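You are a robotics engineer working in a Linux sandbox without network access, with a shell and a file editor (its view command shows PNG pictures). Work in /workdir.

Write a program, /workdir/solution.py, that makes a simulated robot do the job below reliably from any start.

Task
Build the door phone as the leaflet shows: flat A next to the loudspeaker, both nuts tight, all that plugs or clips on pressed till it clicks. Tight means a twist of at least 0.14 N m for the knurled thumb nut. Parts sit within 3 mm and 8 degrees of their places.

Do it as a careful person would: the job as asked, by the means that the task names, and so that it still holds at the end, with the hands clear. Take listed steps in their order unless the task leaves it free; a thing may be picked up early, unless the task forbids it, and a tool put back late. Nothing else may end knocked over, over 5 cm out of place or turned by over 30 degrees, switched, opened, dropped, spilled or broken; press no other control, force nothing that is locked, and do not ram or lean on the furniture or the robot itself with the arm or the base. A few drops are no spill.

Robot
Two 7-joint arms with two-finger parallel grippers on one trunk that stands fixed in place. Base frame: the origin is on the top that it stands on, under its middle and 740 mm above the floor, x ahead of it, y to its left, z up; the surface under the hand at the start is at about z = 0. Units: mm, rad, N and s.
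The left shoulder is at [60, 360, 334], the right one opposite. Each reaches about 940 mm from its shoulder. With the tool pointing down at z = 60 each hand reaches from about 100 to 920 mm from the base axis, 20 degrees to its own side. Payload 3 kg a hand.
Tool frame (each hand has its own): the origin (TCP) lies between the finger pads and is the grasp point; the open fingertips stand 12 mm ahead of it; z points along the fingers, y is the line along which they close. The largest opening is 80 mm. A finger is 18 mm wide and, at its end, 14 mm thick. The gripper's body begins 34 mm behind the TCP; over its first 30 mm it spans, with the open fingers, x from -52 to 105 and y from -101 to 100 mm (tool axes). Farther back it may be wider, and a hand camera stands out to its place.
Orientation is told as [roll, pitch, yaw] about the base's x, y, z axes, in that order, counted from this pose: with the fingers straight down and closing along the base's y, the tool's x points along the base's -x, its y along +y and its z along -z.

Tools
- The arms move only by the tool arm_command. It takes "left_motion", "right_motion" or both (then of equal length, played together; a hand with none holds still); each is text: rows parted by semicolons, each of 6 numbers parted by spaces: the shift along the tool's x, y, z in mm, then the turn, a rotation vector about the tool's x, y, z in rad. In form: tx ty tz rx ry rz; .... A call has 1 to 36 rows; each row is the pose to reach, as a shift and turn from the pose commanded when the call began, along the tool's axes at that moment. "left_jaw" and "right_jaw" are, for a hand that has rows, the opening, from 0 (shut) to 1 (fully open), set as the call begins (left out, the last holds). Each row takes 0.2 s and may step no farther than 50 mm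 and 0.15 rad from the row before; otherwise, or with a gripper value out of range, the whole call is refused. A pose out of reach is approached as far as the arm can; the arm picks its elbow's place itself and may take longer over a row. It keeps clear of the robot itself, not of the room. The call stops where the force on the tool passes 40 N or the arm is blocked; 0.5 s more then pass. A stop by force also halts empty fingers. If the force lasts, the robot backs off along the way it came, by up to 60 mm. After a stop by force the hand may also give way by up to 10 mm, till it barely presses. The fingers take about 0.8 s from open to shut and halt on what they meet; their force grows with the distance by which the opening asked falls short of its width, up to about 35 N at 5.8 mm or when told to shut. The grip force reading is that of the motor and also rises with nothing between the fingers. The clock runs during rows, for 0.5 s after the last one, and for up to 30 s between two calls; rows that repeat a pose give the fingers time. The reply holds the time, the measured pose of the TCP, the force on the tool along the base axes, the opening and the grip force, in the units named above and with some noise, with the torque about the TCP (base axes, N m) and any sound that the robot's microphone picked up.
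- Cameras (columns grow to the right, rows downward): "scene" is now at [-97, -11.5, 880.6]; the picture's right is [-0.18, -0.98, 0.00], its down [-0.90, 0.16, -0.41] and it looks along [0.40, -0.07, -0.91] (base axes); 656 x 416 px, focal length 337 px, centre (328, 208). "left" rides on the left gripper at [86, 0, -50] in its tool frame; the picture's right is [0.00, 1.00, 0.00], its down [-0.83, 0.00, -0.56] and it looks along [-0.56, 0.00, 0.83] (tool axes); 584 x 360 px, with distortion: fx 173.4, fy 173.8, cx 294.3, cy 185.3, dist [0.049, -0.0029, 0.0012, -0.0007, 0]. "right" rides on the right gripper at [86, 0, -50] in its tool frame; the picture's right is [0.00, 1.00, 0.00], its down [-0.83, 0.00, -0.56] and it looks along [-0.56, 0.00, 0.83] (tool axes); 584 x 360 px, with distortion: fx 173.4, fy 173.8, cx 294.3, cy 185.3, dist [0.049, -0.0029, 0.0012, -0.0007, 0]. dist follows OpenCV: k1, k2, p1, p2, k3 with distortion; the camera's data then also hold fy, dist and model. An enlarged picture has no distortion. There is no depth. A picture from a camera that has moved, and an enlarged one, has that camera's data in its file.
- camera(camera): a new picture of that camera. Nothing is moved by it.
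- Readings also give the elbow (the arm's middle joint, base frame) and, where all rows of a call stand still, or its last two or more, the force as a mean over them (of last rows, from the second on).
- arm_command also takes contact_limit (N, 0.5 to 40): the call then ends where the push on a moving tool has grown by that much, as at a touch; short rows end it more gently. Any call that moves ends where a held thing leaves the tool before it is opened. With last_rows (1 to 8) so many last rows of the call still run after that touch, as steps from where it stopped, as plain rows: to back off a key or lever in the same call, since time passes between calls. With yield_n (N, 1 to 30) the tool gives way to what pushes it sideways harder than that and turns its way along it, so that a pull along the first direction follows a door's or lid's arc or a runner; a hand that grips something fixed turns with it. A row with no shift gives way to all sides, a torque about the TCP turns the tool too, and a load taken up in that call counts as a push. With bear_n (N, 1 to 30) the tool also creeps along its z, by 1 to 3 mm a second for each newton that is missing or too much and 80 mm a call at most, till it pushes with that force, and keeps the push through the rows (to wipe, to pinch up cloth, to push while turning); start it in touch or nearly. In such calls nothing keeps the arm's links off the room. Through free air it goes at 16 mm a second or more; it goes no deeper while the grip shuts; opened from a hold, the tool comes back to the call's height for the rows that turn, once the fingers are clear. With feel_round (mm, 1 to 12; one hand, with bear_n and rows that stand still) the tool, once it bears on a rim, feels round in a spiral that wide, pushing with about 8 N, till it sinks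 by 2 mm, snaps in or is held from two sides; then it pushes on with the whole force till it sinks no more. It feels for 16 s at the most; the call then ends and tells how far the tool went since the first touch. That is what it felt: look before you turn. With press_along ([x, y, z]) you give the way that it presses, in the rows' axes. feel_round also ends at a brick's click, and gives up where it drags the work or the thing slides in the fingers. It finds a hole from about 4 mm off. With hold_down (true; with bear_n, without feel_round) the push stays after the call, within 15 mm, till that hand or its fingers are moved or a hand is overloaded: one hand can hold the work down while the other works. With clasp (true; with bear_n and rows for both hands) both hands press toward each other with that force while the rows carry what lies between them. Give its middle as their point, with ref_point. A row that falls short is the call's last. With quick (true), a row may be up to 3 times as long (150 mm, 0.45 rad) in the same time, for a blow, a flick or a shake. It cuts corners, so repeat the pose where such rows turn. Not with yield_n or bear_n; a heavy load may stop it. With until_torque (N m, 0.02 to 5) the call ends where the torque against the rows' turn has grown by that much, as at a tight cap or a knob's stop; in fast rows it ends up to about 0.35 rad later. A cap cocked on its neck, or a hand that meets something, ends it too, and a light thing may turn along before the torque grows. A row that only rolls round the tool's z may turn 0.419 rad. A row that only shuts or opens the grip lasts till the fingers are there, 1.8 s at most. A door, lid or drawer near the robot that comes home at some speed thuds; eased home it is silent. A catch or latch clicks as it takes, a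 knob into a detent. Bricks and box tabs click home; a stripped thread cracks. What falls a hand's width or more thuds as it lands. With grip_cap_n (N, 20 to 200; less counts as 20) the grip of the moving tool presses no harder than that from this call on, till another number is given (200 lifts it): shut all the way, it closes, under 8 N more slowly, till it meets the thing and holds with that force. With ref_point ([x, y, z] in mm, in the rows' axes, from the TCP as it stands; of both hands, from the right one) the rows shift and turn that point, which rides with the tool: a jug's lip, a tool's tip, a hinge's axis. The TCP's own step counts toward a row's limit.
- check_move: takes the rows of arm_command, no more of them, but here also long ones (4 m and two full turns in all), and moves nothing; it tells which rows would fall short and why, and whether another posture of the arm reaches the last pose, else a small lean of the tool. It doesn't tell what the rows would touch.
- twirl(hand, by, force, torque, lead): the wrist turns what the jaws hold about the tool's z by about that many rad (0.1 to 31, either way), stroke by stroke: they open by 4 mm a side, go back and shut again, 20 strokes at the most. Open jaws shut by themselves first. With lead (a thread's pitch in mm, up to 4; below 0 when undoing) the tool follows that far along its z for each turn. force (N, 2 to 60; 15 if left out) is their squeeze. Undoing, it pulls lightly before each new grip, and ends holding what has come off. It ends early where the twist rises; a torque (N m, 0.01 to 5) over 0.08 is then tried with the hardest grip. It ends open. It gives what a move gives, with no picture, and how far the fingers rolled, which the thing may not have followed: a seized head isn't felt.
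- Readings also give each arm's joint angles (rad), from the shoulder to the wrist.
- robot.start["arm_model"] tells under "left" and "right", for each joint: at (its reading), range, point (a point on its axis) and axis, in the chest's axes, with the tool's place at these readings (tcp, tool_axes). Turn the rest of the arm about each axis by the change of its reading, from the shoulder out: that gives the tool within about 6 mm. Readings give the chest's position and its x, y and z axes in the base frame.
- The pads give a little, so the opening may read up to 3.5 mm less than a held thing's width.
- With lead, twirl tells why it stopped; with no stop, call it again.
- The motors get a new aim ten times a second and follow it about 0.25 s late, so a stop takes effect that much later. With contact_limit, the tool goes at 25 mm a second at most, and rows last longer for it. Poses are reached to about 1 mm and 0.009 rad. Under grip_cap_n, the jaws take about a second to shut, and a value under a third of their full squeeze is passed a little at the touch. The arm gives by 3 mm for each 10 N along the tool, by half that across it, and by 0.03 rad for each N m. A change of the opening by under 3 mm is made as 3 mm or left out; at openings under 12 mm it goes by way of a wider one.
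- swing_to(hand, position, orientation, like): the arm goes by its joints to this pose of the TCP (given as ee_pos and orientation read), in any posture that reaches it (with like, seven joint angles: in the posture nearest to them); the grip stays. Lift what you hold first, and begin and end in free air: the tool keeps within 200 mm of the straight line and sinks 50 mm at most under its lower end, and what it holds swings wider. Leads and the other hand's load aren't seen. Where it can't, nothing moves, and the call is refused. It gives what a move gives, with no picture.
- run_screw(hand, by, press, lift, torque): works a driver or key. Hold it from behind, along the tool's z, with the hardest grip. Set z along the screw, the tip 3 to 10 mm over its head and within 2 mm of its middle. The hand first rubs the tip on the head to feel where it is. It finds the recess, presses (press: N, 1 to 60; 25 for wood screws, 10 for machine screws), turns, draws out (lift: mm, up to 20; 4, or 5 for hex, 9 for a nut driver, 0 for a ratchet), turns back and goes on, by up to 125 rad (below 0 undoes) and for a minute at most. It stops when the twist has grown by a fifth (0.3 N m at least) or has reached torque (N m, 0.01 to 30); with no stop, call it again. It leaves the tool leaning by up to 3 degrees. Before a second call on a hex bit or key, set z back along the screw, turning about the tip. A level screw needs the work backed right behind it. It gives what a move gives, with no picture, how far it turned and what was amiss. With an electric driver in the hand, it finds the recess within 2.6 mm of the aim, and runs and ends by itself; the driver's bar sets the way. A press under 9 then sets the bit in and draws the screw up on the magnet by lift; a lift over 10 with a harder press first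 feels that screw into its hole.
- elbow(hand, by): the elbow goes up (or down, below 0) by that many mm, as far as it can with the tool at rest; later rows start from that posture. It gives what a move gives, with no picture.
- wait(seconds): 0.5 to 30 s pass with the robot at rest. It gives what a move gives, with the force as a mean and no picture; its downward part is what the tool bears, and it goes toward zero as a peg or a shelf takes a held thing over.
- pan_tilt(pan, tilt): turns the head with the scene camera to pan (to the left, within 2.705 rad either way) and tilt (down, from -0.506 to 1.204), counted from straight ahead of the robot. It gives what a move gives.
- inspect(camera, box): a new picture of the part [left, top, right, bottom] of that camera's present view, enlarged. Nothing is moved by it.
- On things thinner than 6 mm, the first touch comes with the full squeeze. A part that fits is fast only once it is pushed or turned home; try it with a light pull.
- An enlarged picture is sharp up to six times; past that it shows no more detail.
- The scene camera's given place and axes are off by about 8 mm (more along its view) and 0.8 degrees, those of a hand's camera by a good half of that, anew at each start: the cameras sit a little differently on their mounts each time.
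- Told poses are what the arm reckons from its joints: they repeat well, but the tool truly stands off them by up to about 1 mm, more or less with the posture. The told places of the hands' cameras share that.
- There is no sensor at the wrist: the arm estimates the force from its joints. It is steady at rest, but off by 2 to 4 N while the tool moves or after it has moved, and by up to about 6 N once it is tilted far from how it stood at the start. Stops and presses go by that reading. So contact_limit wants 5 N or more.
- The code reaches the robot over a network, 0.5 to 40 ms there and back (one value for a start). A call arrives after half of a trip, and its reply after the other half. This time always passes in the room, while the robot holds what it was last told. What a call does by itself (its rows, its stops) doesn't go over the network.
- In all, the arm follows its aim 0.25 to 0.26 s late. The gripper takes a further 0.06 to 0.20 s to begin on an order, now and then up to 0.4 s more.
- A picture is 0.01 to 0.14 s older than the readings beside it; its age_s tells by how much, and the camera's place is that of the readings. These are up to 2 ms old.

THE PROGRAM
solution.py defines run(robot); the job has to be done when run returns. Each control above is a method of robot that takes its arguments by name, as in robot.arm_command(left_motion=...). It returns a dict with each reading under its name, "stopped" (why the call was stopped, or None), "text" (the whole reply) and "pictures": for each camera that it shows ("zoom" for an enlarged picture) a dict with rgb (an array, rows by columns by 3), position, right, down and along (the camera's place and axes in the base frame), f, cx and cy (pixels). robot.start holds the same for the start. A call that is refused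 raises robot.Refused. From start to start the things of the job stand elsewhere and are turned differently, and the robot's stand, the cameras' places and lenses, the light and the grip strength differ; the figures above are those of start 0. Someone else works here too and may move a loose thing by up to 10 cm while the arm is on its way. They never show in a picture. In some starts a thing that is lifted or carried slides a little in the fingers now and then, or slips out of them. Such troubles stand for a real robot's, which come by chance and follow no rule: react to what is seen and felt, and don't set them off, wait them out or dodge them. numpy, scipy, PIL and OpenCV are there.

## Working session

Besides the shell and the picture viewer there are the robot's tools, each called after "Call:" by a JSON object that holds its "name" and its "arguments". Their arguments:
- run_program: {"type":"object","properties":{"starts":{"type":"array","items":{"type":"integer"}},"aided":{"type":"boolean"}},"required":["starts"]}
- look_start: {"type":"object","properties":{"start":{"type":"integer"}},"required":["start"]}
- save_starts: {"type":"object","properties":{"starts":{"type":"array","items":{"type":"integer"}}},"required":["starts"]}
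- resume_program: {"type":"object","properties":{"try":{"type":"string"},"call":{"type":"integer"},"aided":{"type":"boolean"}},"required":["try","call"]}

Start 0 reads:
time_s: 0.0
left_ee_pos: [586.3, 66.2, 304.8]
left_orientation: [0.0, 0.0, 0.0]
left_wrist_force: [0.0, 0.0, 0.0]
left_torque: [0.0, 0.0, 0.0]
left_gripper_width: 80.1
left_gripper_force: 0.0
left_joint angles: [0.447, 0.187, 0.066, 1.899, -0.014, 1.056, 0.518]
left_elbow: [184.0, 295.2, 628.9]
right_ee_pos: [491.0, -454.6, 355.6]
right_orientation: [-0.002, 0.0, 0.002]
right_wrist_force: [0.0, 0.0, 0.0]
right_torque: [0.0, 0.0, 0.0]
right_gripper_width: 80.1
right_gripper_force: 0.0
right_joint angles: [-0.204, -0.339, -0.01, 2.37, -0.005, 1.11, -0.213]
right_elbow: [33.1, -355.0, 658.9]
chest position: [-0.0, 0.2, 334.0]
chest axes: [[1.0, 0.0, 0.0], [0.0, 1.0, 0.0], [0.0, 0.0, 1.0]]
head pan, tilt: [-0.18, 1.148]
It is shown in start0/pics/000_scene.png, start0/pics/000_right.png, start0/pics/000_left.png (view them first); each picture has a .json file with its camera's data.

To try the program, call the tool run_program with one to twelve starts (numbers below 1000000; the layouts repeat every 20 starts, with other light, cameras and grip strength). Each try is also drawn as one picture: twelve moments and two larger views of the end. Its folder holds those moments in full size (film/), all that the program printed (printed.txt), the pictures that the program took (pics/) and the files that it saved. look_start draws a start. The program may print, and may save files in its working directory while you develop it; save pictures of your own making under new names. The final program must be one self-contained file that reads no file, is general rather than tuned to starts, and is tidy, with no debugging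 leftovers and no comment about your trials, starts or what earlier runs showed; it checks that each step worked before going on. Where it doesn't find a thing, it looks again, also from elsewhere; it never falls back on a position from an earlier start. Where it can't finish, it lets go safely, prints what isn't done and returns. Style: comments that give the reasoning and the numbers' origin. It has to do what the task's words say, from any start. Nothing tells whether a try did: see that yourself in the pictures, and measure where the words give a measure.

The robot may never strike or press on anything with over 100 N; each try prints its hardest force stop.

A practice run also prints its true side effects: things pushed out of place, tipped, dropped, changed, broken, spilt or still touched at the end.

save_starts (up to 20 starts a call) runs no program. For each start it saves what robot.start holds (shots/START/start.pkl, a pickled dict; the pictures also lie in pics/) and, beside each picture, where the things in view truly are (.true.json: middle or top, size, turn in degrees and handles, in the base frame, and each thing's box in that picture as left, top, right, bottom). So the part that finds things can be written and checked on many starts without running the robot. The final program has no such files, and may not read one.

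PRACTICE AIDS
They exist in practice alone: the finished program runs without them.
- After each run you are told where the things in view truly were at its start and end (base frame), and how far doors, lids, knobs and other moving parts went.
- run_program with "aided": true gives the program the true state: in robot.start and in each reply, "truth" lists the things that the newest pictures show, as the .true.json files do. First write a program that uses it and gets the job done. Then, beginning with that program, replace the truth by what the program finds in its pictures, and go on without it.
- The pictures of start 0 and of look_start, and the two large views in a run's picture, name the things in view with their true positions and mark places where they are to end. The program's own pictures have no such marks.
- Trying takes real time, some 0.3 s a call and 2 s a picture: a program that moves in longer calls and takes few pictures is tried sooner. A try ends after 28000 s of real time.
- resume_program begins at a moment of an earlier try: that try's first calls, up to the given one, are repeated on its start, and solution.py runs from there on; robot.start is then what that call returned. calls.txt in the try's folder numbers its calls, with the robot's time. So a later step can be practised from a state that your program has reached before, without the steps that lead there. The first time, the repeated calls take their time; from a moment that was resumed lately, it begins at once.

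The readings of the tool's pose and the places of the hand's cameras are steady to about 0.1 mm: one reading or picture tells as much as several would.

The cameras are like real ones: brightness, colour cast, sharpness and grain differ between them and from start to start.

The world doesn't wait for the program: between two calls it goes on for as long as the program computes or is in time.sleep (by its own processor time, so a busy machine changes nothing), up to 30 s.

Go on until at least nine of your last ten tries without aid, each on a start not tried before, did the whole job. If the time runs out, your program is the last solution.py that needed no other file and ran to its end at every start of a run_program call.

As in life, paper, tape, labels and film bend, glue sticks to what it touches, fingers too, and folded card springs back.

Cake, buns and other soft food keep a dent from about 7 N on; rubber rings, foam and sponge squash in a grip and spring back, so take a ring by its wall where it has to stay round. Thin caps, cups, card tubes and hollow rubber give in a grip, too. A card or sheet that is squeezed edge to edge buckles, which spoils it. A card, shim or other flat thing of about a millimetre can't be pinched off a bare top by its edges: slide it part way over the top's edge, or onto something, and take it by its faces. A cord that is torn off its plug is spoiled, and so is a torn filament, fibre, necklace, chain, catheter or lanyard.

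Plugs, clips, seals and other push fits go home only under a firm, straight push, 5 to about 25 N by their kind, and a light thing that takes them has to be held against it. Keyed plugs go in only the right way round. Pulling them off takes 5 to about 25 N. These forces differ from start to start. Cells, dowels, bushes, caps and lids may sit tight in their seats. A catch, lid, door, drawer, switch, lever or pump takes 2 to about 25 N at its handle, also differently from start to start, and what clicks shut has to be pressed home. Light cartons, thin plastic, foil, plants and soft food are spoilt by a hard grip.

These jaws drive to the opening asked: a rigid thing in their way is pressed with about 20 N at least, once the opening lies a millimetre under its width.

```bash
cd /workdir; ls -laR . | head -50; cat start0/pics/*.json; nproc; free -g; python3 -V
```

```text
.:
total 16
drwxr-xr-x  4 agent agent 4096 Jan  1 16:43 .
drwxr-xr-x 22 root  root  4096 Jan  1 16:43 ..
drwxr-xr-x  2 agent agent 4096 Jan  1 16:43 pics
drwxr-xr-x  3 agent agent 4096 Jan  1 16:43 start0

./pics:
total 8
drwxr-xr-x 2 agent agent 4096 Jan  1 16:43 .
drwxr-xr-x 4 agent agent 4096 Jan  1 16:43 ..

./start0:
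total 12
drwxr-xr-x 3 agent agent 4096 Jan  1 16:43 .
drwxr-xr-x 4 agent agent 4096 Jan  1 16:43 ..
drwxr-xr-x 2 agent agent 4096 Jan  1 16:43 pics

./start0/pics:
total 992
drwxr-xr-x 2 agent agent   4096 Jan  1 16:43 .
drwxr-xr-x 3 agent agent   4096 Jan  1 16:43 ..
-rw-r--r-- 1 agent agent    269 Jan  1  1970 000_left.json
-rw-r--r-- 1 agent agent 313346 Jan  1  1970 000_left.png
-rw-r--r-- 1 agent agent    268 Jan  1  1970 000_right.json
-rw-r--r-- 1 agent agent 269884 Jan  1  1970 000_right.png
-rw-r--r-- 1 agent agent    196 Jan  1  1970 000_scene.json
-rw-r--r-- 1 agent agent 407222 Jan  1  1970 000_scene.png
{"position": [500.5, 65.9, 355.1], "right": [-0.0002, 1.0, -0.0004], "down": [0.8271, 0.0005, 0.562], "along": [0.562, -0.0002, -0.8271], "f": 173.4, "cx": 294.3, "cy": 185.3, "fy": 173.8, "dist": [0.049, -0.0029, 0.0012, -0.0007, 0], "model": "radial", "age_s": 0.096}{"position": [405.0, -454.2, 406.2], "right": [-0.0009, 1.0, -0.0008], "down": [0.8272, 0.0012, 0.562], "along": [0.562, -0.0, -0.8272], "f": 173.4, "cx": 294.3, "cy": 185.3, "fy": 173.8, "dist": [0.049, -0.0029, 0.0012, -0.0007, 0], "model": "radial", "age_s": 0.091}{"position": [-97.0, -11.5, 880.6], "right": [-0.1794, -0.9838, 0.0], "down": [-0.8971, 0.1636, -0.4104], "along": [0.4037, -0.0736, -0.9119], "f": 336.9, "cx": 328.0, "cy": 208.0, "age_s": 0.096}2
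               total        used        free      shared  buff/cache   available
Mem:               3           0           3           0           0           3
Swap:              0           0           0
Python 3.13.15
```

View /workdir/start0/pics/000_scene.png

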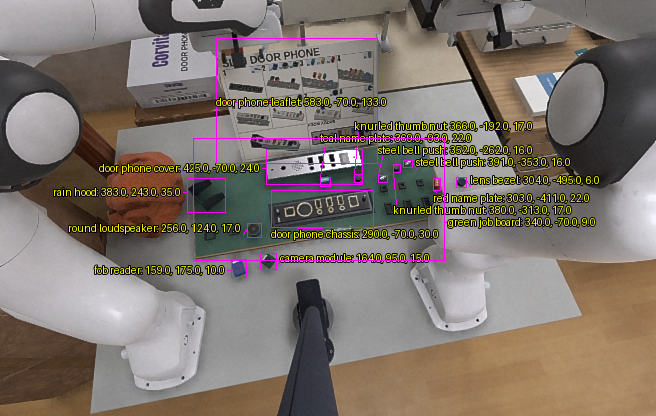

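View /workdir/start0/pics/000_left.png

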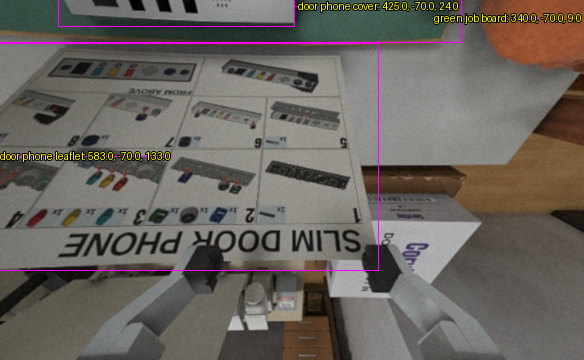

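View /workdir/start0/pics/000_right.png

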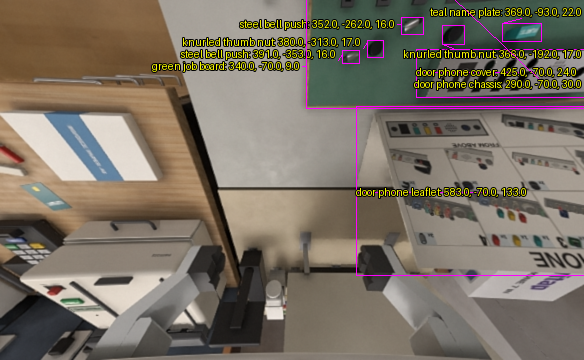

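Call:
{"name": "save_starts", "arguments": {"starts": [0,1,2,3,4,5,6,7,8,9,10,11,12,13,14,15,16,17,18,19]}}

```text
shots/0: start.pkl, pics/000_scene.true.json, pics/000_right.true.json, pics/000_left.true.json
shots/1: start.pkl, pics/000_scene.true.json, pics/000_right.true.json, pics/000_left.true.json
shots/2: start.pkl, pics/000_scene.true.json, pics/000_right.true.json, pics/000_left.true.json
shots/3: start.pkl, pics/000_scene.true.json, pics/000_right.true.json, pics/000_left.true.json
shots/4: start.pkl, pics/000_scene.true.json, pics/000_right.true.json, pics/000_left.true.json
shots/5: start.pkl, pics/000_scene.true.json, pics/000_right.true.json, pics/000_left.true.json
shots/6: start.pkl, pics/000_scene.true.json, pics/000_right.true.json, pics/000_left.true.json
shots/7: start.pkl, pics/000_scene.true.json, pics/000_right.true.json, pics/000_left.true.json
shots/8: start.pkl, pics/000_scene.true.json, pics/000_right.true.json, pics/000_left.true.json
shots/9: start.pkl, pics/000_scene.true.json, pics/000_right.true.json, pics/000_left.true.json
shots/10: start.pkl, pics/000_scene.true.json, pics/000_right.true.json, pics/000_left.true.json
shots/11: start.pkl, pics/000_scene.true.json, pics/000_right.true.json, pics/000_left.true.json
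shots/12: start.pkl, pics/000_scene.true.json, pics/000_right.true.json, pics/000_left.true.json
shots/13: start.pkl, pics/000_scene.true.json, pics/000_right.true.json, pics/000_left.true.json
shots/14: start.pkl, pics/000_scene.true.json, pics/000_right.true.json, pics/000_left.true.json
shots/15: start.pkl, pics/000_scene.true.json, pics/000_right.true.json, pics/000_left.true.json
shots/16: start.pkl, pics/000_scene.true.json, pics/000_right.true.json, pics/000_left.true.json
shots/17: start.pkl, pics/000_scene.true.json, pics/000_right.true.json, pics/000_left.true.json
shots/18: start.pkl, pics/000_scene.true.json, pics/000_right.true.json, pics/000_left.true.json
shots/19: start.pkl, pics/000_scene.true.json, pics/000_right.true.json, pics/000_left.true.json
```

```bash
cd /workdir; ls shots shots/0 shots/0/pics; cat shots/0/pics/*scene*.true.json; python3 -c "
import pickle
d=pickle.load(open('shots/0/start.pkl','rb'))
for k,v in d.items():
    if k!='pictures': print(k,':',v)
print({k:list(v.keys()) for k,v in d['pictures'].items()})
"; pip list 2>/dev/null
```

```text
shots:
0
1
10
11
12
13
14
15
16
17
18
19
2
3
4
5
6
7
8
9

shots/0:
pics
start.pkl

shots/0/pics:
000_left.json
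000_left.png
000_left.true.json
000_right.json
000_right.png
000_right.true.json
000_scene.json
000_scene.png
000_scene.true.json
{"time_s": 0.0, "things": [{"name": "round loudspeaker", "centre": [256.0, 124.0, 17.0], "size": [36.0, 36.0, 16.0], "yaw": 19.0, "tilt": 0, "foot_top_z": [9.0, 25.0], "box": [247, 223, 261, 237]}, {"name": "red name plate", "centre": [303.0, -411.0, 22.0], "size": [14.0, 26.0, 25.0], "yaw": -109.0, "tilt": 0, "foot_top_z": [9.0, 34.0], "box": [433, 178, 440, 190]}, {"name": "teal name plate", "centre": [369.0, -93.0, 22.0], "size": [14.0, 26.0, 25.0], "yaw": -175.0, "tilt": 0, "foot_top_z": [9.0, 34.0], "box": [320, 177, 330, 186]}, {"name": "door phone cover", "centre": [425.0, -70.0, 24.0], "size": [276.0, 58.0, 30.0], "yaw": -90.0, "tilt": 0, "foot_top_z": [9.0, 39.0], "box": [266, 149, 362, 184]}, {"name": "camera module", "centre": [164.0, 95.0, 15.0], "size": [30.0, 30.0, 29.0], "yaw": 136.0, "tilt": 0, "foot_top_z": [0.0, 29.0], "box": [260, 253, 276, 269]}, {"name": "fob reader", "centre": [159.0, 175.0, 10.0], "size": [28.0, 40.0, 19.0], "yaw": 102.0, "tilt": 0, "foot_top_z": [0.0, 19.0], "box": [231, 259, 246, 277]}, {"name": "steel bell push", "centre": [352.0, -262.0, 16.0], "size": [13.0, 13.0, 26.0], "yaw": 127.0, "tilt": 90, "foot_top_z": [9.0, 22.0], "box": [378, 175, 387, 182]}, {"name": "steel bell push", "centre": [391.0, -353.0, 16.0], "size": [13.0, 13.0, 26.0], "yaw": -91.0, "tilt": 90, "foot_top_z": [9.0, 22.0], "box": [403, 160, 412, 167]}, {"name": "knurled thumb nut", "centre": [366.0, -192.0, 17.0], "size": [20.0, 20.0, 15.0], "yaw": 179.0, "tilt": 0, "foot_top_z": [9.0, 24.0], "box": [354, 174, 362, 182]}, {"name": "knurled thumb nut", "centre": [380.0, -313.0, 17.0], "size": [20.0, 20.0, 15.0], "yaw": -34.0, "tilt":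 0, "foot_top_z": [9.0, 24.0], "box": [393, 164, 400, 172]}, {"name": "lens bezel", "centre": [304.0, -495.0, 6.0], "size": [26.0, 26.0, 12.0], "yaw": 120.0, "tilt": 0, "foot_top_z": [0.0, 12.0], "box": [456, 177, 466, 187]}, {"name": "rain hood", "centre": [383.0, 243.0, 35.0], "size": [65.0, 65.0, 52.0], "yaw": -55.0, "tilt": 0, "foot_top_z": [9.0, 61.0], "box": [187, 178, 225, 212]}, {"name": "door phone leaflet", "centre": [583.0, -70.0, 133.0], "size": [420.0, 193.0, 265.0], "yaw": -90.0, "tilt": 0, "foot_top_z": [0.0, 265.0], "box": [216, 38, 377, 163]}, {"name": "green job board", "centre": [340.0, -70.0, 9.0], "size": [720.0, 270.0, 17.0], "yaw": -90.0, "tilt": 0, "foot_top_z": [0.0, 17.0], "box": [193, 138, 444, 260]}, {"name": "door phone chassis", "centre": [290.0, -70.0, 30.0], "size": [284.0, 66.0, 42.0], "yaw": -90.0, "tilt": 0, "foot_top_z": [9.0, 51.0], "box": [271, 190, 373, 227]}]}stopped : None
text : time_s: 0.0
left_ee_pos: [586.3, 66.2, 304.8]
left_orientation: [0.0, 0.0, 0.0]
left_wrist_force: [0.0, 0.0, 0.0]
left_torque: [0.0, 0.0, 0.0]
left_gripper_width: 80.1
left_gripper_force: 0.0
left_joint angles: [0.447, 0.187, 0.066, 1.899, -0.014, 1.056, 0.518]
left_elbow: [184.0, 295.2, 628.9]
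right_ee_pos: [491.0, -454.6, 355.6]
right_orientation: [-0.002, 0.0, 0.002]
right_wrist_force: [0.0, 0.0, 0.0]
right_torque: [0.0, 0.0, 0.0]
right_gripper_width: 80.1
right_gripper_force: 0.0
right_joint angles: [-0.204, -0.339, -0.01, 2.37, -0.005, 1.11, -0.213]
right_elbow: [33.1, -355.0, 658.9]
chest position: [-0.0, 0.2, 334.0]
chest axes: [[1.0, 0.0, 0.0], [0.0, 1.0, 0.0], [0.0, 0.0, 1.0]]
head pan, tilt: [-0.18, 1.148]
time_s : 0.0
left_ee_pos : [586.3, 66.2, 304.8]
left_orientation : [0.0, 0.0, 0.0]
left_wrist_force : [0.0, 0.0, 0.0]
left_torque : [0.0, 0.0, 0.0]
left_gripper_width : 80.1
left_gripper_force : 0.0
left_joint angles : [0.447, 0.187, 0.066, 1.899, -0.014, 1.056, 0.518]
left_elbow : [184.0, 295.2, 628.9]
right_ee_pos : [491.0, -454.6, 355.6]
right_orientation : [-0.002, 0.0, 0.002]
right_wrist_force : [0.0, 0.0, 0.0]
right_torque : [0.0, 0.0, 0.0]
right_gripper_width : 80.1
right_gripper_force : 0.0
right_joint angles : [-0.204, -0.339, -0.01, 2.37, -0.005, 1.11, -0.213]
right_elbow : [33.1, -355.0, 658.9]
chest position : [-0.0, 0.2, 334.0]
chest axes : [[1.0, 0.0, 0.0], [0.0, 1.0, 0.0], [0.0, 0.0, 1.0]]
head pan, tilt : [-0.18, 1.148]
arm_model : {'left': {'at': [0.4468, 0.18745, 0.06597, 1.89892, -0.01396, 1.05558, 0.51871], 'range': [[-2.86234, 2.86234], [-1.72788, 1.72788], [-2.86234, 2.86234], [0.10472, 3.03687], [-2.86234, 2.86234], [-0.57596, 3.12414], [-3.64774, 2.07694]], 'point': [[60.0, 360.0, 0.0], [60.0, 360.0, 0.0], [113.1, 334.6, 310.5], [183.7, 294.7, 295.2], [509.8, 110.0, 177.8], [509.8, 110.0, 177.8], [586.3, 66.3, 70.8]], 'axis': [[0.0, 0.0, -1.0], [0.4321, 0.9018, 0.0], [-0.168, 0.0805, -0.9825], [0.4895, 0.8719, -0.0123], [-0.7559, 0.4313, 0.4925], [0.4955, 0.8686, -0.0001], [-0.0002, 0.0002, 1.0]], 'slides': [False, False, False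, False, False, False, False], 'tcp': [586.3, 66.3, -29.2], 'tool_axes': [[-1.0, -0.0003, -0.0002], [-0.0003, 1.0, -0.0002], [0.0002, -0.0002, -1.0]]}, 'right': {'at': [-0.2049, -0.33947, -0.00995, 2.37103, -0.00471, 1.10968, -0.21328], 'range': [[-2.86234, 2.86234], [-1.72788, 1.72788], [-2.86234, 2.86234], [0.10472, 3.03687], [-2.86234, 2.86234], [-0.57596, 3.12414], [-3.64774, 2.07694]], 'point': [[60.0, -360.0, 0.0], [60.0, -360.0, 0.0], [-43.0, -338.6, 298.0], [33.0, -355.2, 325.5], [405.0, -435.9, 228.6], [405.0, -435.9, 228.6], [491.0, -454.5, 121.7]], 'axis': [[0.0, 0.0, 1.0], [0.2035, 0.9791, 0.0], [-0.326, 0.0678, 0.943], [0.2127, 0.9771, 0.0033], [0.8755, -0.1891, -0.4446], [0.2106, 0.9776, -0.0009], [0.0001, -0.001, -1.0]], 'slides': [False, False, False, False, False, False, False], 'tcp': [491.0, -454.6, 21.7], 'tool_axes': [[-1.0, -0.001, -0.0001], [-0.001, 1.0, -0.001], [0.0001, -0.001, -1.0]]}}
{'scene': ['position', 'right', 'down', 'along', 'f', 'cx', 'cy', 'age_s', 'rgb'], 'right': ['position', 'right', 'down', 'along', 'f', 'cx', 'cy', 'fy', 'dist', 'model', 'age_s', 'rgb'], 'left': ['position', 'right', 'down', 'along', 'f', 'cx', 'cy', 'fy', 'dist', 'model', 'age_s', 'rgb']}
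```

```bash
cd /workdir; python3 -c "
import json
for s in range(20):
    d=json.load(open(f'shots/{s}/pics/000_scene.true.json'))
    print('---',s)
    for t in sorted(d['things'],key=lambda t:t['name']):
        print('  ',t['name'],[int(x) for x in t['centre']],[int(x) for x in t['size']],int(t['yaw']),t['tilt'],[int(x) for x in t['foot_top_z']], {k:v for k,v in t.items() if k not in ('name','centre','size','yaw','tilt','foot_top_z','box')} or '')
" | head -150; python3 -c "
import numpy,scipy,cv2,PIL;print(numpy.__version__,scipy.__version__,cv2.__version__,PIL.__version__)"; python3 -c "import torch" ; python3 -c "import sklearn"; python3 -c "import matplotlib"; which gcc g++ cc
```

```text
--- 0
   camera module [164, 95, 15] [30, 30, 29] 136 0 [0, 29] 
   door phone chassis [290, -70, 30] [284, 66, 42] -90 0 [9, 51] 
   door phone cover [425, -70, 24] [276, 58, 30] -90 0 [9, 39] 
   door phone leaflet [583, -70, 133] [420, 193, 265] -90 0 [0, 265] 
   fob reader [159, 175, 10] [28, 40, 19] 102 0 [0, 19] 
   green job board [340, -70, 9] [720, 270, 17] -90 0 [0, 17] 
   knurled thumb nut [366, -192, 17] [20, 20, 15] 179 0 [9, 24] 
   knurled thumb nut [380, -313, 17] [20, 20, 15] -34 0 [9, 24] 
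   lens bezel [304, -495, 6] [26, 26, 12] 120 0 [0, 12] 
   rain hood [383, 243, 35] [65, 65, 52] -55 0 [9, 61] 
   red name plate [303, -411, 22] [14, 26, 25] -109 0 [9, 34] 
   round loudspeaker [256, 124, 17] [36, 36, 16] 19 0 [9, 25] 
   steel bell push [352, -262, 16] [13, 13, 26] 127 90 [9, 22] 
   steel bell push [391, -353, 16] [13, 13, 26] -91 90 [9, 22] 
   teal name plate [369, -93, 22] [14, 26, 25] -175 0 [9, 34] 
--- 1
   camera module [222, 193, 15] [30, 30, 29] 39 0 [0, 29] 
   door phone cover [475, 80, 24] [276, 58, 30] -90 0 [9, 39] 
   door phone leaflet [633, 80, 133] [420, 193, 265] -90 0 [0, 265] 
   fob reader [213, 269, 10] [28, 40, 19] 74 0 [0, 19] 
   green job board [390, 80, 9] [720, 270, 17] -90 0 [0, 17] 
   knurled thumb nut [414, -4, 17] [20, 20, 15] -54 0 [9, 24] 
   knurled thumb nut [435, -180, 17] [20, 20, 15] -90 0 [9, 24] 
   lens bezel [334, -279, 15] [26, 26, 12] -150 0 [9, 21] 
   rain hood [524, 363, 33] [65, 65, 52] -89 10 [0, 66] 
   red name plate [336, -202, 22] [14, 26, 25] -28 0 [9, 34] 
   round loudspeaker [320, 270, 17] [36, 36, 16] -90 0 [9, 25] 
   steel bell push [324, -128, 15] [13, 13, 26] -73 90 [7, 23] 
   steel bell push [361, -328, 7] [13, 13, 26] 142 90 [0, 13] 
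   steel bell push [381, -242, 16] [13, 13, 26] -71 90 [9, 22] 
   teal name plate [455, -83, 22] [14, 26, 25] 127 0 [9, 34] 
   yellow name plate [427, -336, 13] [14, 26, 25] 26 0 [0, 25] 
--- 2
   camera module [213, 101, 24] [30, 30, 29] 31 0 [9, 38] 
   door phone chassis [290, -120, 30] [284, 66, 42] -90 0 [9, 51] 
   door phone cover [408, -88, 24] [276, 58, 30] -97 0 [9, 39] 
   door phone leaflet [583, -120, 133] [420, 193, 265] -90 0 [0, 265] 
   fob reader [212, -46, 19] [28, 40, 19] -44 0 [9, 28] 
   green job board [340, -120, 9] [720, 270, 17] -90 0 [0, 17] 
   knurled thumb nut [419, -282, 17] [20, 20, 15] -178 0 [9, 24] 
   knurled thumb nut [353, -360, 17] [20, 20, 15] -92 0 [9, 24] 
   lens bezel [255, -536, 6] [26, 26, 12] 62 0 [0, 12] 
   rain hood [357, 200, 35] [65, 65, 52] 22 0 [9, 61] 
   red name plate [358, -526, 13] [14, 26, 25] 70 0 [0, 25] 
   round loudspeaker [298, 78, 17] [36, 36, 16] 97 0 [9, 25] 
   steel bell push [268, -339, 16] [13, 13, 26] 94 90 [9, 22] 
   steel bell push [372, -405, 16] [13, 13, 26] -68 90 [9, 22] 
   teal name plate [255, -310, 23] [14, 26, 25] -90 0 [10, 35] 
   yellow name plate [312, -467, 22] [14, 26, 25] 40 0 [9, 34] 
--- 3
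   camera module [179, 161, 15] [30, 30, 29] 9 0 [0, 29] 
   door phone chassis [290, -70, 30] [284, 66, 42] -90 0 [9, 51] 
   door phone cover [425, -70, 24] [276, 58, 30] -90 0 [9, 39] 
   door phone leaflet [583, -70, 133] [420, 193, 265] -90 0 [0, 265] 
   fob reader [192, 107, 13] [28, 40, 19] 169 35 [-3, 28] 
   green job board [340, -70, 9] [720, 270, 17] -90 0 [0, 17] 
   knurled thumb nut [435, -240, 17] [20, 20, 15] 155 0 [9, 24] 
   knurled thumb nut [392, -344, 17] [20, 20, 15] -173 0 [9, 24] 
   lens bezel [360, -478, 6] [26, 26, 12] -89 0 [0, 12] 
   rain hood [435, 206, 35] [65, 65, 52] 79 0 [9, 61] 
   red name plate [301, -347, 22] [14, 26, 25] -143 0 [9, 34] 
   round loudspeaker [362, 66, 17] [36, 36, 16] -93 0 [9, 25] 
   steel bell push [367, -128, 15] [13, 13, 26] 161 90 [7, 23] 
   steel bell push [353, -346, 15] [13, 13, 26] 165 90 [7, 23] 
   steel bell push [316, -416, 15] [13, 13, 26] 160 90 [7, 23] 
   teal name plate [329, -240, 22] [14, 26, 25] -129 0 [9, 34] 
--- 4
   camera module [340, 217, 24] [30, 30, 29] -18 2 [9, 39] 
   door phone cover [475, -70, 24] [276, 58, 30] -90 0 [9, 39] 
   door phone leaflet [633, -57, 133] [420, 193, 265] -90 0 [0, 265] 
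   fob reader [257, 51, 19] [28, 40, 19] -89 0 [9, 28] 
   green job board [390, -70, 9] [720, 270, 17] -90 0 [0, 17] 
   knurled thumb nut [414, -185, 17] [20, 20, 15] -149 0 [9, 24] 
   knurled thumb nut [418, -314, 17] [20, 20, 15] -115 0 [9, 24] 
   lens bezel [292, -474, 6] [26, 26, 12] -146 0 [0, 12] 
   rain hood [439, 208, 35] [65, 65, 52] -144 0 [9, 61] 
   red name plate [336, -355, 22] [14, 26, 25] 174 0 [9, 34] 
   round loudspeaker [395, 110, 17] [36, 36, 16] -96 0 [9, 25] 
   steel bell push [404, -245, 15] [13, 13, 26] 123 90 [7, 23] 
   steel bell push [314, -424, 15] [13, 13, 26] 40 90 [7, 23] 
   steel bell push [433, -419, 15] [13, 13, 26] -166 90 [7, 23] 
   teal name plate [491, -241, 22] [14, 26, 25] 68 0 [9, 34] 
   yellow name plate [423, -475, 13] [14, 26, 25] -79 0 [0, 25] 
--- 5
   camera module [213, 31, 15] [30, 30, 29] 21 0 [0, 29] 
   door phone cover [475, -20, 24] [276, 58, 30] -90 0 [9, 39] 
   door phone leaflet [633, -20, 133] [420, 193, 265] -90 0 [0, 265] 
   fob reader [244, 116, 14] [28, 40, 19] -111 25 [-5, 33] 
   green job board [390, -20, 9] [720, 270, 17] -90 0 [0, 17] 
   knurled thumb nut [404, -154, 17] [20, 20, 15] 146 0 [9, 24] 
   knurled thumb nut [414, -270, 17] [20, 20, 15] -113 0 [9, 24] 
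   lens bezel [289, -431, 6] [26, 26, 12] 110 0 [0, 12] 
   rain hood [451, 255, 35] [65, 65, 52] -172 0 [9, 61] 
   red name plate [340, -406, 7] [14, 26, 25] -109 90 [0, 14] 
   round loudspeaker [320, 170, 17] [36, 36, 16] -90 0 [9, 25] 
   steel bell push [413, -60, 16] [13, 13, 26] 132 90 [8, 23] 
   steel bell push [383, -431, 7] [13, 13, 26] -176 90 [0, 13] 
   steel bell push [302, -284, 15] [13, 13, 26] 99 90 [8, 23] 
   teal name plate [392, -200, 22] [14, 26, 25] 41 0 [9, 34] 
   yellow name plate [288, -358, 22] [14, 26, 25] -95 0 [9, 34] 
--- 6
   camera module [239, 341, 17] [30, 30, 29] -82 25 [-2, 36] 
   door phone cover [475, 80, 24] [276, 58, 30] -90 0 [9, 39] 
   door phone leaflet [633, 80, 133] [420, 193, 265] -90 0 [0, 265] 
   fob reader [212, 181, 10] [28, 40, 19] -153 0 [0, 19] 
   green job board [390, 80, 9] [720, 270, 17] -90 0 [0, 17] 
   knurled thumb nut [464, -100, 17] [20, 20, 15] 145 0 [9, 24] 
   knurled thumb nut [449, -173, 17] [20, 20, 15] -147 0 [9, 24] 
   lens bezel [333, -241, 15] [26, 26, 12] -13 0 [9, 21] 
   rain hood [438, 386, 35] [65, 65, 52] -157 0 [9, 61] 
   red name plate [408, -333, 13] [14, 26, 25] 90 0 [0, 25] 
   round loudspeaker [312, 256, 17] [36, 36, 16] -173 0 [9, 25] 
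   steel bell push [402, 142, 16] [13, 13, 26] 133 90 [9, 22] 
   steel bell push [277, -334, 7] [13, 13, 26] 43 90 [0, 13] 
   steel bell push [292, -247, 16] [13, 13, 26] 136 90 [9, 22] 
   teal name plate [412, -44, 22] [14, 26, 25] -94 0 [9, 34] 
   yellow name plate [423, -298, 13] [14, 26, 25] 160 0 [0, 25] 
--- 7
   camera module [212, 284, 15] [30, 30, 29] -128 0 [0, 29] 
   door phone cover [475, 80, 24] [276, 58, 30] -90 0 [9, 39] 
   door phone leaflet [633, 80, 133] [420, 193, 265] -90 0 [0, 265] 
   fob reader [216, 111, 10] [28, 40, 19] 49 0 [0, 19] 
   green job board [390, 80, 9] [720, 270, 17] -90 0 [0, 17] 
   knurled thumb nut [440, -93, 17] [20, 20, 15] 28 0 [9, 24] 
   knurled thumb nut [405, -160, 17] [20, 20, 15] -166 0 [9, 24] 
   lens bezel [438, -323, 6] [26, 26, 12] 121 0 [0, 12] 
   rain hood [468, 312, 35] [65, 65, 52] -23 0 [9, 61] 
   red name plate [374, -309, 7] [14, 26, 25] 55 90 [0, 14] 
   round loudspeaker [320, 270, 17] [36, 36, 16] -90 0 [9, 25] 
   steel bell push [478, -85, 15] [13, 13, 26] 103 90 [7, 23] 
   steel bell push [319, -194, 15] [13, 13, 26] -35 90 [7, 23] 
   steel bell push [439, -180, 15] [13, 13, 26] -145 90 [7, 23] 
   teal name plate [305, -110, 23] [14, 26, 25] -90 0 [10, 35] 
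   yellow name plate [331, -301, 13] [14, 26, 25] -82 0 [0, 25] 
--- 8
   camera module [215, 194, 15] [30, 30, 29] -145 0 [0, 29] 
   door phone cover [475, -70, 24] [276, 58, 30] -90 0 [9, 39] 
   door phone leaflet [637, 41, 133] [420, 193, 265] -91 0 [0, 265] 
   fob reader [258, 121, 19] [28, 40, 19] 20 0 [9, 28] 
   green job board [390, -70, 9] [720, 270, 17] -90 0 [0, 17] 
   knurled thumb nut [390, -255, 17] [20, 20, 15] -4 0 [9, 24] 
   knurled thumb nut [413, -327, 17] [20, 20, 15] 125 0 [9, 24] 
   lens bezel [383, -490, 6] [26, 26, 12] -19 0 [0, 12] 
   rain hood [415, 166, 35] [65, 65, 52] 77 0 [9, 61] 
   red name plate [354, -328, 22] [14, 26, 25] 12 0 [9, 34] 
   round loudspeaker [320, 120, 17] [36, 36, 16] -90 0 [9, 25] 
   steel bell push [423, -51, 16] [13, 13, 26] -113 90 [9, 22] 
   steel bell push [318, -486, 6] [13, 13, 26] -99 90 [-3, 16] 
   steel bell push [416, -383, 16] [13, 13, 26] 101 90 [9, 22] 
2.3.5 1.16.1 4.12.0 12.3.0Traceback (most recent call last):
  File "<string>", line 7, in <module>
    print('  ',t['name'],[int(x) for x in t['centre']],[int(x) for x in t['size']],int(t['yaw']),t['tilt'],[int(x) for x in t['foot_top_z']], {k:v for k,v in t.items() if k not in ('name','centre','size','yaw','tilt','foot_top_z','box')} or '')
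                                                                        ~^^^^^^^^
KeyError: 'size'
Traceback (most recent call last):
  File "<string>", line 1, in <module>
    import torch
ModuleNotFoundError: No module named 'torch'
Traceback (most recent call last):
  File "<string>", line 1, in <module>
    import sklearn
ModuleNotFoundError: No module named 'sklearn'
Traceback (most recent call last):
  File "<string>", line 1, in <module>
    import matplotlib
ModuleNotFoundError: No module named 'matplotlib'
which: no gcc in (/usr/local/sbin:/usr/local/bin:/usr/sbin:/usr/bin:/sbin:/bin)
which: no g++ in (/usr/local/sbin:/usr/local/bin:/usr/sbin:/usr/bin:/sbin:/bin)
which: no cc in (/usr/local/sbin:/usr/local/bin:/usr/sbin:/usr/bin:/sbin:/bin)
```

```bash
cd /workdir; mkdir -p v; python3 -c "
import cv2,numpy as np
for k in range(2):
    ims=[cv2.imread(f'shots/{s}/pics/000_scene.png') for s in range(k*9,k*9+9)]
    cv2.imwrite(f'v/m{k}.png',np.vstack([np.hstack(ims[i*3:i*3+3]) for i in range(3)]))
"
```

```text
(no output)
```

View /workdir/v/m0.png

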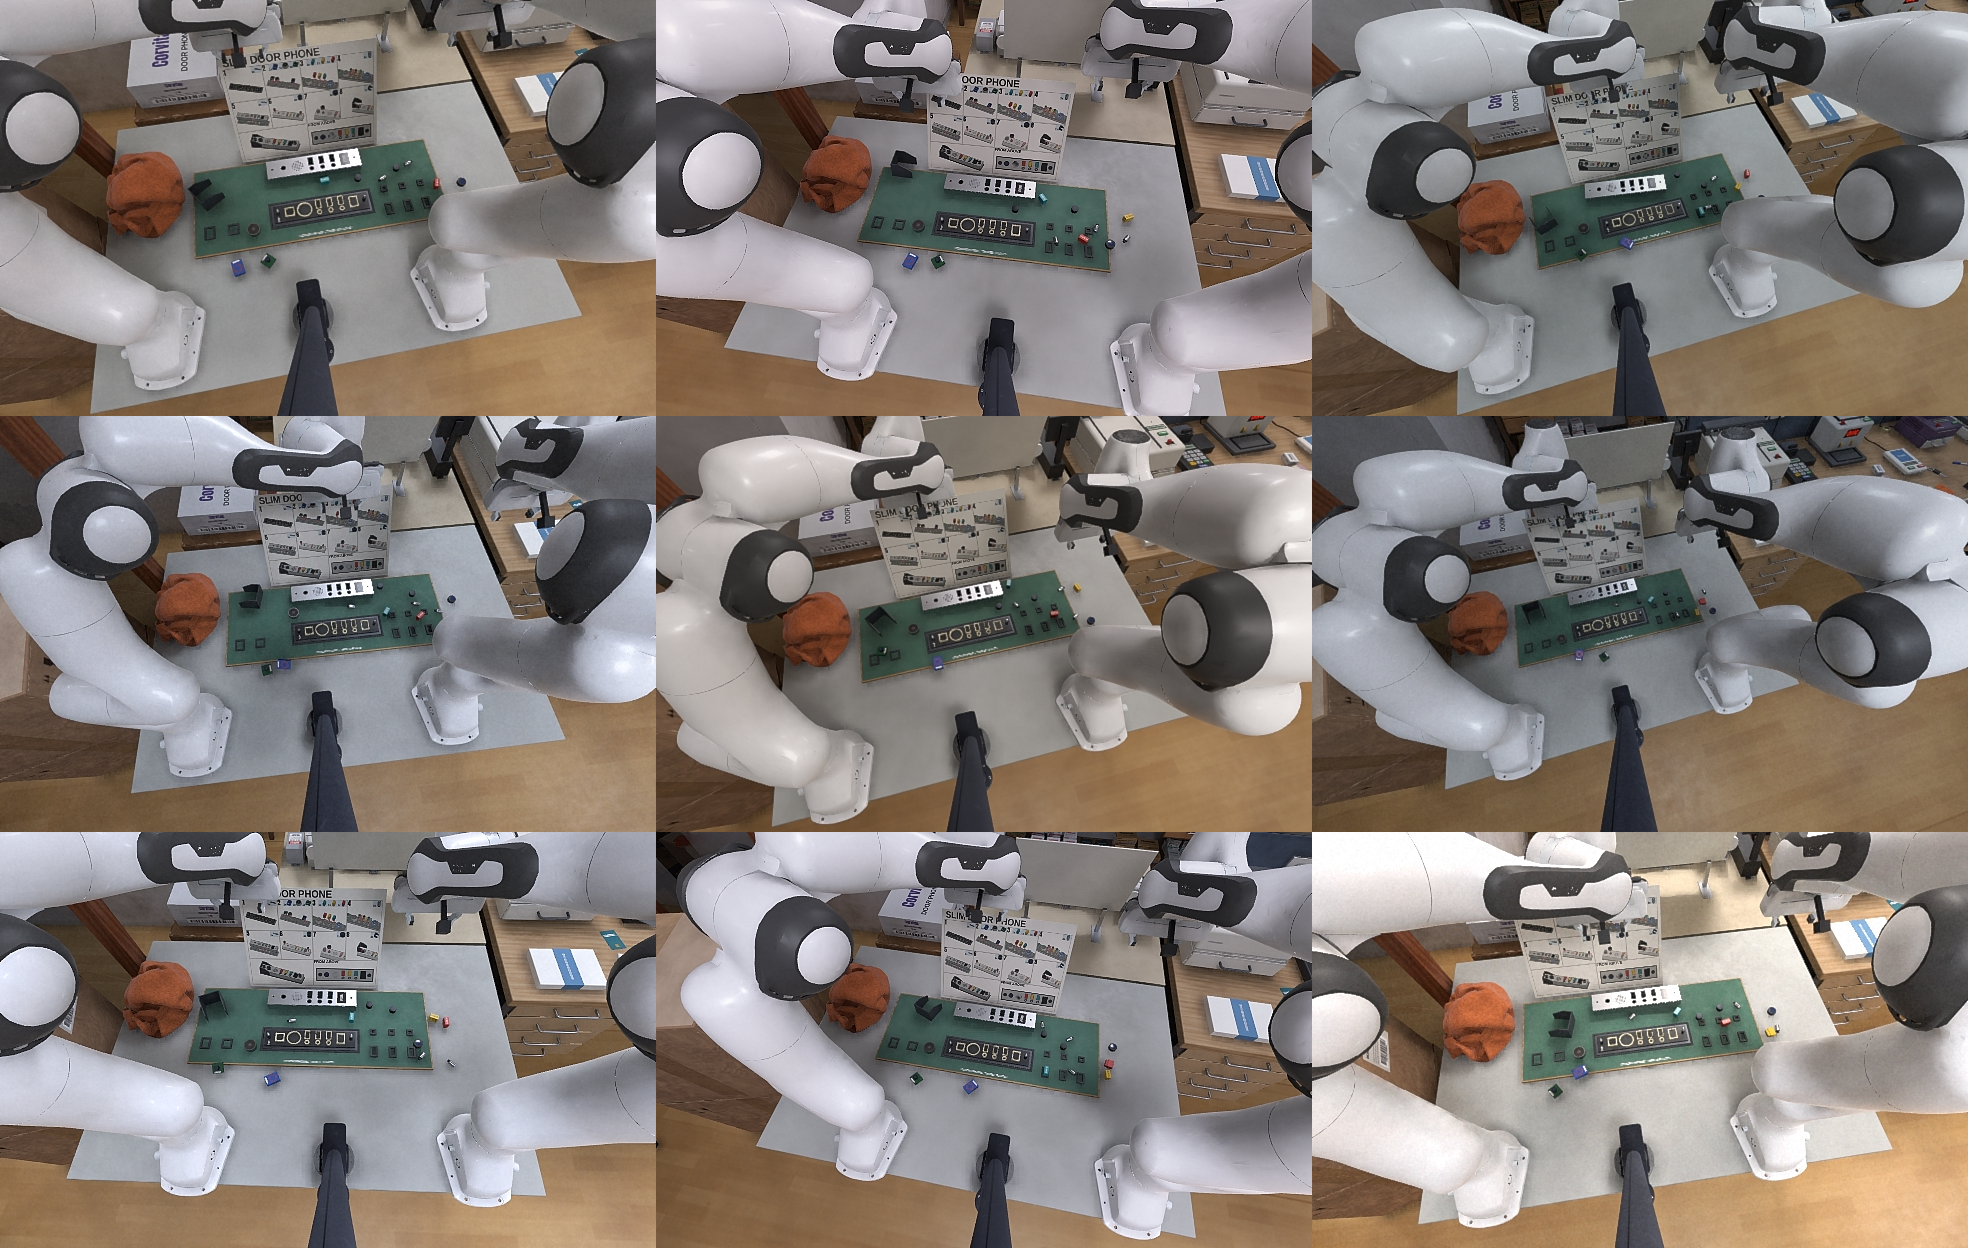

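```bash
cd /workdir; python3 -c "
import json
for s in range(20):
    d=json.load(open(f'shots/{s}/pics/000_scene.true.json'))
    b=[t for t in d['things'] if 'board' in t['name']][0]['centre']
    print('---',s,'board',b)
    o=[]
    for t in sorted(d['things'],key=lambda t:t['name']):
        if 'size' not in t: print('   ',t); continue
        if 'board' in t['name'] or 'chassis' in t['name']: continue
        c=t['centre']
        o.append('%s(%d,%d,%d|%d%s)'%(t['name'].replace('door phone ','').replace(' name plate','').replace('knurled thumb ','').replace('steel bell ','').replace('round loud','').replace(' module','').replace(' reader','').replace('rain ','').replace('lens ',''),c[0]-b[0],c[1]-b[1],c[2],t['yaw'],' T%d'%t['tilt'] if t['tilt'] else ''))
    print(' '.join(o))
"; cat shots/1/pics/000_scene.true.json | head -c 300
```

```text
--- 0 board [340.0, -70.0, 9.0]
camera(-176,165,15|136) cover(85,0,24|-90) leaflet(243,0,133|-90) fob(-181,245,10|102) nut(26,-122,17|179) nut(40,-243,17|-34) bezel(-36,-425,6|120) hood(43,313,35|-55) red(-37,-341,22|-109) speaker(-84,194,17|19) push(12,-192,16|127 T90) push(51,-283,16|-91 T90) teal(29,-23,22|-175)
--- 1 board [390.0, 80.0, 9.0]
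camera(-168,113,15|39) cover(85,0,24|-90) leaflet(243,0,133|-90) fob(-177,189,10|74) nut(24,-84,17|-54) nut(45,-260,17|-90) bezel(-56,-359,15|-150) hood(134,283,33|-89 T10) red(-54,-282,22|-28) speaker(-70,190,17|-90) push(-66,-208,15|-73 T90) push(-29,-408,7|142 T90) push(-9,-322,16|-71 T90) teal(65,-163,22|127) yellow(37,-416,13|26)
--- 2 board [340.0, -120.0, 9.0]
camera(-127,221,24|31) cover(68,32,24|-97) leaflet(243,0,133|-90) fob(-128,74,19|-44) nut(79,-162,17|-178) nut(13,-240,17|-92) bezel(-85,-416,6|62) hood(17,320,35|22) red(18,-406,13|70) speaker(-42,198,17|97) push(-72,-219,16|94 T90) push(32,-285,16|-68 T90) teal(-85,-190,23|-90) yellow(-28,-347,22|40)
--- 3 board [340.0, -70.0, 9.0]
camera(-161,231,15|9) cover(85,0,24|-90) leaflet(243,0,133|-90) fob(-148,177,13|169 T35) nut(95,-170,17|155) nut(52,-274,17|-173) bezel(20,-408,6|-89) hood(95,276,35|79) red(-39,-277,22|-143) speaker(22,136,17|-93) push(27,-58,15|161 T90) push(13,-276,15|165 T90) push(-24,-346,15|160 T90) teal(-11,-170,22|-129)
--- 4 board [390.0, -70.0, 9.0]
camera(-50,287,24|-18 T2) cover(85,0,24|-90) leaflet(243,13,133|-90) fob(-133,121,19|-89) nut(24,-115,17|-149) nut(28,-244,17|-115) bezel(-98,-404,6|-146) hood(49,278,35|-144) red(-54,-285,22|174) speaker(5,180,17|-96) push(14,-175,15|123 T90) push(-76,-354,15|40 T90) push(43,-349,15|-166 T90) teal(101,-171,22|68) yellow(33,-405,13|-79)
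--- 5 board [390.0, -20.0, 9.0]
camera(-177,51,15|21) cover(85,0,24|-90) leaflet(243,0,133|-90) fob(-146,136,14|-111 T25) nut(14,-134,17|146) nut(24,-250,17|-113) bezel(-101,-411,6|110) hood(61,275,35|-172) red(-50,-386,7|-109 T90) speaker(-70,190,17|-90) push(23,-40,16|132 T90) push(-7,-411,7|-176 T90) push(-88,-264,15|99 T90) teal(2,-180,22|41) yellow(-102,-338,22|-95)
--- 6 board [390.0, 80.0, 9.0]
camera(-151,261,17|-82 T25) cover(85,0,24|-90) leaflet(243,0,133|-90) fob(-178,101,10|-153) nut(74,-180,17|145) nut(59,-253,17|-147) bezel(-57,-321,15|-13) hood(48,306,35|-157) red(18,-413,13|90) speaker(-78,176,17|-173) push(12,62,16|133 T90) push(-113,-414,7|43 T90) push(-98,-327,16|136 T90) teal(22,-124,22|-94) yellow(33,-378,13|160)
--- 7 board [390.0, 80.0, 9.0]
camera(-178,204,15|-128) cover(85,0,24|-90) leaflet(243,0,133|-90) fob(-174,31,10|49) nut(50,-173,17|28) nut(15,-240,17|-166) bezel(48,-403,6|121) hood(78,232,35|-23) red(-16,-389,7|55 T90) speaker(-70,190,17|-90) push(88,-165,15|103 T90) push(-71,-274,15|-35 T90) push(49,-260,15|-145 T90) teal(-85,-190,23|-90) yellow(-59,-381,13|-82)
--- 8 board [390.0, -70.0, 9.0]
camera(-175,264,15|-145) cover(85,0,24|-90) leaflet(247,111,133|-91) fob(-132,191,19|20) nut(0,-185,17|-4) nut(23,-257,17|125) bezel(-7,-420,6|-19) hood(25,236,35|77) red(-36,-258,22|12) speaker(-70,190,17|-90) push(33,19,16|-113 T90) push(-72,-416,6|-99 T90) push(26,-313,16|101 T90) teal(21,-119,22|47) yellow(-80,-390,7|97 T90)
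--- 9 board [390.0, 80.0, 9.0]
camera(-70,250,25|-90) cover(85,0,24|-90) leaflet(243,0,133|-90) fob(-167,194,10|127) nut(12,-176,17|87) nut(-42,-258,17|41) bezel(-130,-411,6|85) hood(17,287,35|45) red(-112,-335,22|69) speaker(-89,181,17|-128) push(18,-49,16|-86 T90) push(5,-227,16|177 T90) push(3,-275,16|175 T90) teal(-85,-190,23|-90) yellow(33,-311,22|-30)
--- 10 board [390.0, 30.0, 9.0]
camera(-149,71,17|10 T45) cover(85,0,24|-90) leaflet(243,0,133|-90) fob(-178,173,10|0) nut(67,-177,17|-10) nut(45,-260,17|-90) bezel(32,-323,15|11) hood(97,318,35|42) red(-35,-316,22|78 T5) speaker(-7,181,17|-48) push(6,-16,15|-117 T90) push(15,-410,7|-72 T90) teal(-79,-166,22|-175 T2) yellow(-112,-348,22|-123)
--- 11 board [390.0, 80.0, 9.0]
    {'name': 'orange t-shirt', 'centre': [461.0, 569.0, 46.0], 'corners': [[366.0, 649.0, 5.0], [343.0, 523.0, 10.0], [547.0, 482.0, 67.0], [564.0, 664.0, 15.0]], 'top_z': 141.0, 'own_corners': [[505.0, 668.0, 2.0], [485.0, 635.0, 1.0], [421.0, 665.0, 30.0], [436.0, 666.0, 4.0]], 'lies_open': 0.12, 'neck': [439.0, 510.0, 78.0], 'box': [167, 153, 223, 213]}
camera(-33,255,24|25) cover(85,0,24|-90) leaflet(248,-18,133|-89) fob(-149,154,11|14 T11) nut(40,-164,17|-12) nut(35,-256,17|26) bezel(-132,-382,6|4) hood(66,252,35|-27) speaker(-29,196,17|-60) push(16,-39,16|174 T90) teal(-38,-218,22|-91) yellow(-29,-399,13|79)
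--- 12 board [390.0, 80.0, 9.0]
camera(-148,121,19|52 T27) cover(85,0,24|-90) leaflet(248,-19,133|-90) fob(-178,216,10|180) nut(12,-196,17|-8) nut(45,-260,17|-90) bezel(38,-366,12|-21 T32) hood(75,247,35|-93) red(16,-409,13|-125) speaker(-15,181,17|-153) push(25,-58,15|56 T90) push(45,-314,15|-145 T90) push(-106,-140,15|124 T90) teal(-85,-190,23|-90) yellow(8,-267,22|139)
--- 13 board [340.0, 30.0, 9.0]
camera(-146,226,19|-143 T33) cover(80,34,24|-92) leaflet(243,0,133|-90) fob(-70,315,20|-90) nut(17,-160,17|-13) nut(46,-251,17|-168) bezel(20,-415,6|-106) hood(17,320,35|151) red(-47,-385,7|10 T90) speaker(-59,201,17|-95) push(59,-163,15|66 T90) push(-56,-328,15|103 T90) push(11,-282,16|166 T90) teal(100,-182,22|-159) yellow(-21,-224,22|-47 T3)
--- 14 board [390.0, 30.0, 9.0]
camera(-68,347,24|-148 T2) cover(85,0,24|-90) leaflet(247,-21,133|-91) fob(-178,197,10|77) nut(71,-218,17|92) nut(45,-260,17|-90) bezel(59,-403,6|151) hood(8,234,35|119) red(-15,-278,22|-26 T2) speaker(-70,190,17|-90) push(11,-173,16|-76 T90) push(-54,-255,16|128 T90) push(-49,-397,7|135 T90) teal(-49,-178,22|12) yellow(-101,-399,13|85)
--- 15 board [340.0, 30.0, 9.0]
    {'name': 'orange t-shirt', 'centre': [411.0, 519.0, 46.0], 'corners': [[316.0, 599.0, 5.0], [293.0, 473.0, 10.0], [497.0, 432.0, 67.0], [514.0, 614.0, 15.0]], 'top_z': 141.0, 'own_corners': [[455.0, 618.0, 2.0], [435.0, 585.0, 1.0], [371.0, 615.0, 30.0], [386.0, 616.0, 4.0]], 'lies_open': 0.12, 'neck': [389.0, 460.0, 78.0], 'box': [114, 147, 186, 226]}
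camera(-156,145,15|9) cover(85,0,24|-90) leaflet(246,1,133|-90) fob(-41,320,19|-3 T3) nut(16,-165,17|57) nut(37,-243,17|-25) bezel(50,-348,15|37) hood(88,283,35|-6) red(47,-388,13|78) speaker(-70,190,17|-90) push(-31,-227,16|60 T90) push(-62,-230,15|27 T90) teal(-85,-190,23|-90) yellow(-18,-355,22|132)
--- 16 board [290.0, -120.0, 9.0]
camera(-131,20,24|-129) cover(85,0,24|-90) leaflet(243,0,133|-90) fob(-35,331,19|-156) nut(45,-200,17|-90) nut(45,-260,17|-90) bezel(50,-395,6|-138) hood(-5,256,35|-94) red(2,-244,22|-92 T3) speaker(9,181,17|-171) push(16,-172,15|-168 T90) push(-33,-323,15|-129 T90) teal(118,-218,22|-151) yellow(-40,-378,7|31 T90)
--- 17 board [390.0, 80.0, 9.0]
camera(-169,97,15|-125) cover(60,0,24|-91) leaflet(243,0,133|-90) fob(-152,198,13|-148 T41) nut(56,-189,17|-56) nut(45,-260,17|-90) bezel(-140,-422,6|-11) hood(115,273,35|-78) red(-88,-335,22|58) speaker(-61,205,17|100) push(112,-76,15|-122 T90) push(10,-273,15|141 T90) teal(-18,-213,22|174 T2) yellow(-101,-269,22|-40 T3)
--- 18 board [390.0, 30.0, 9.0]
camera(-30,330,24|161) cover(85,0,24|-90) leaflet(249,14,133|-90) fob(-144,239,15|97 T33) nut(12,-176,17|157) nut(62,-251,17|-1) bezel(50,-406,6|-36) hood(46,306,35|62) red(11,-277,22|-15) speaker(-38,201,17|-171) push(74,-170,15|163 T90) teal(11,-79,22|-103) yellow(10,-407,13|-2)
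--- 19 board [390.0, 80.0, 9.0]
camera(-174,33,15|178) cover(85,0,24|-90) leaflet(243,0,133|-90) fob(-123,194,19|-22) nut(11,-110,17|121) nut(45,-260,17|-90) bezel(10,-303,15|-2) hood(0,301,35|156) red(-114,-301,22|148 T5) speaker(-70,190,17|-90) push(21,29,16|11 T90) push(-58,-332,16|111 T90) push(21,-398,7|-47 T90) teal(21,-166,22|163) yellow(7,-251,22|-5)
{"time_s": 0.0, "things": [{"name": "round loudspeaker", "centre": [320.0, 270.0, 17.0], "size": [36.0, 36.0, 16.0], "yaw": -90.0, "tilt": 0, "foot_top_z": [9.0, 25.0], "box": [256, 220, 269, 233]}, {"name": "red name plate", "centre": [336.0, -202.0, 22.0], "size": [14.0, 26.0, 25.0], "yaw": -28.0,
```

```bash
cd /workdir; cat > solution.py <<'EOF'
import numpy as np, pickle
def run(robot):
    print(robot.start.get('truth'))
    r=robot.inspect(camera='scene',box=[210,30,390,170])
    print({k:v for k,v in r['pictures']['zoom'].items() if k!='rgb'}, r['pictures']['zoom']['rgb'].shape)
    print(r['text'])
    r=robot.inspect(camera='scene',box=[260,140,390,230])
    r=robot.inspect(camera='left',box=[0,30,380,270])
    print({k:v for k,v in r['pictures']['zoom'].items() if k!='rgb'}, r['pictures']['zoom']['rgb'].shape)
    r=robot.inspect(camera='left',box=[150,140,380,240])
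    r=robot.inspect(camera='left',box=[20,40,340,150])
    r=robot.arm_command(left_motion='0 0 -5 0 0 0')
    print(r['text'], r['pictures'].keys())
    print(dir(robot))
EOF
```

```text
(no output)
```

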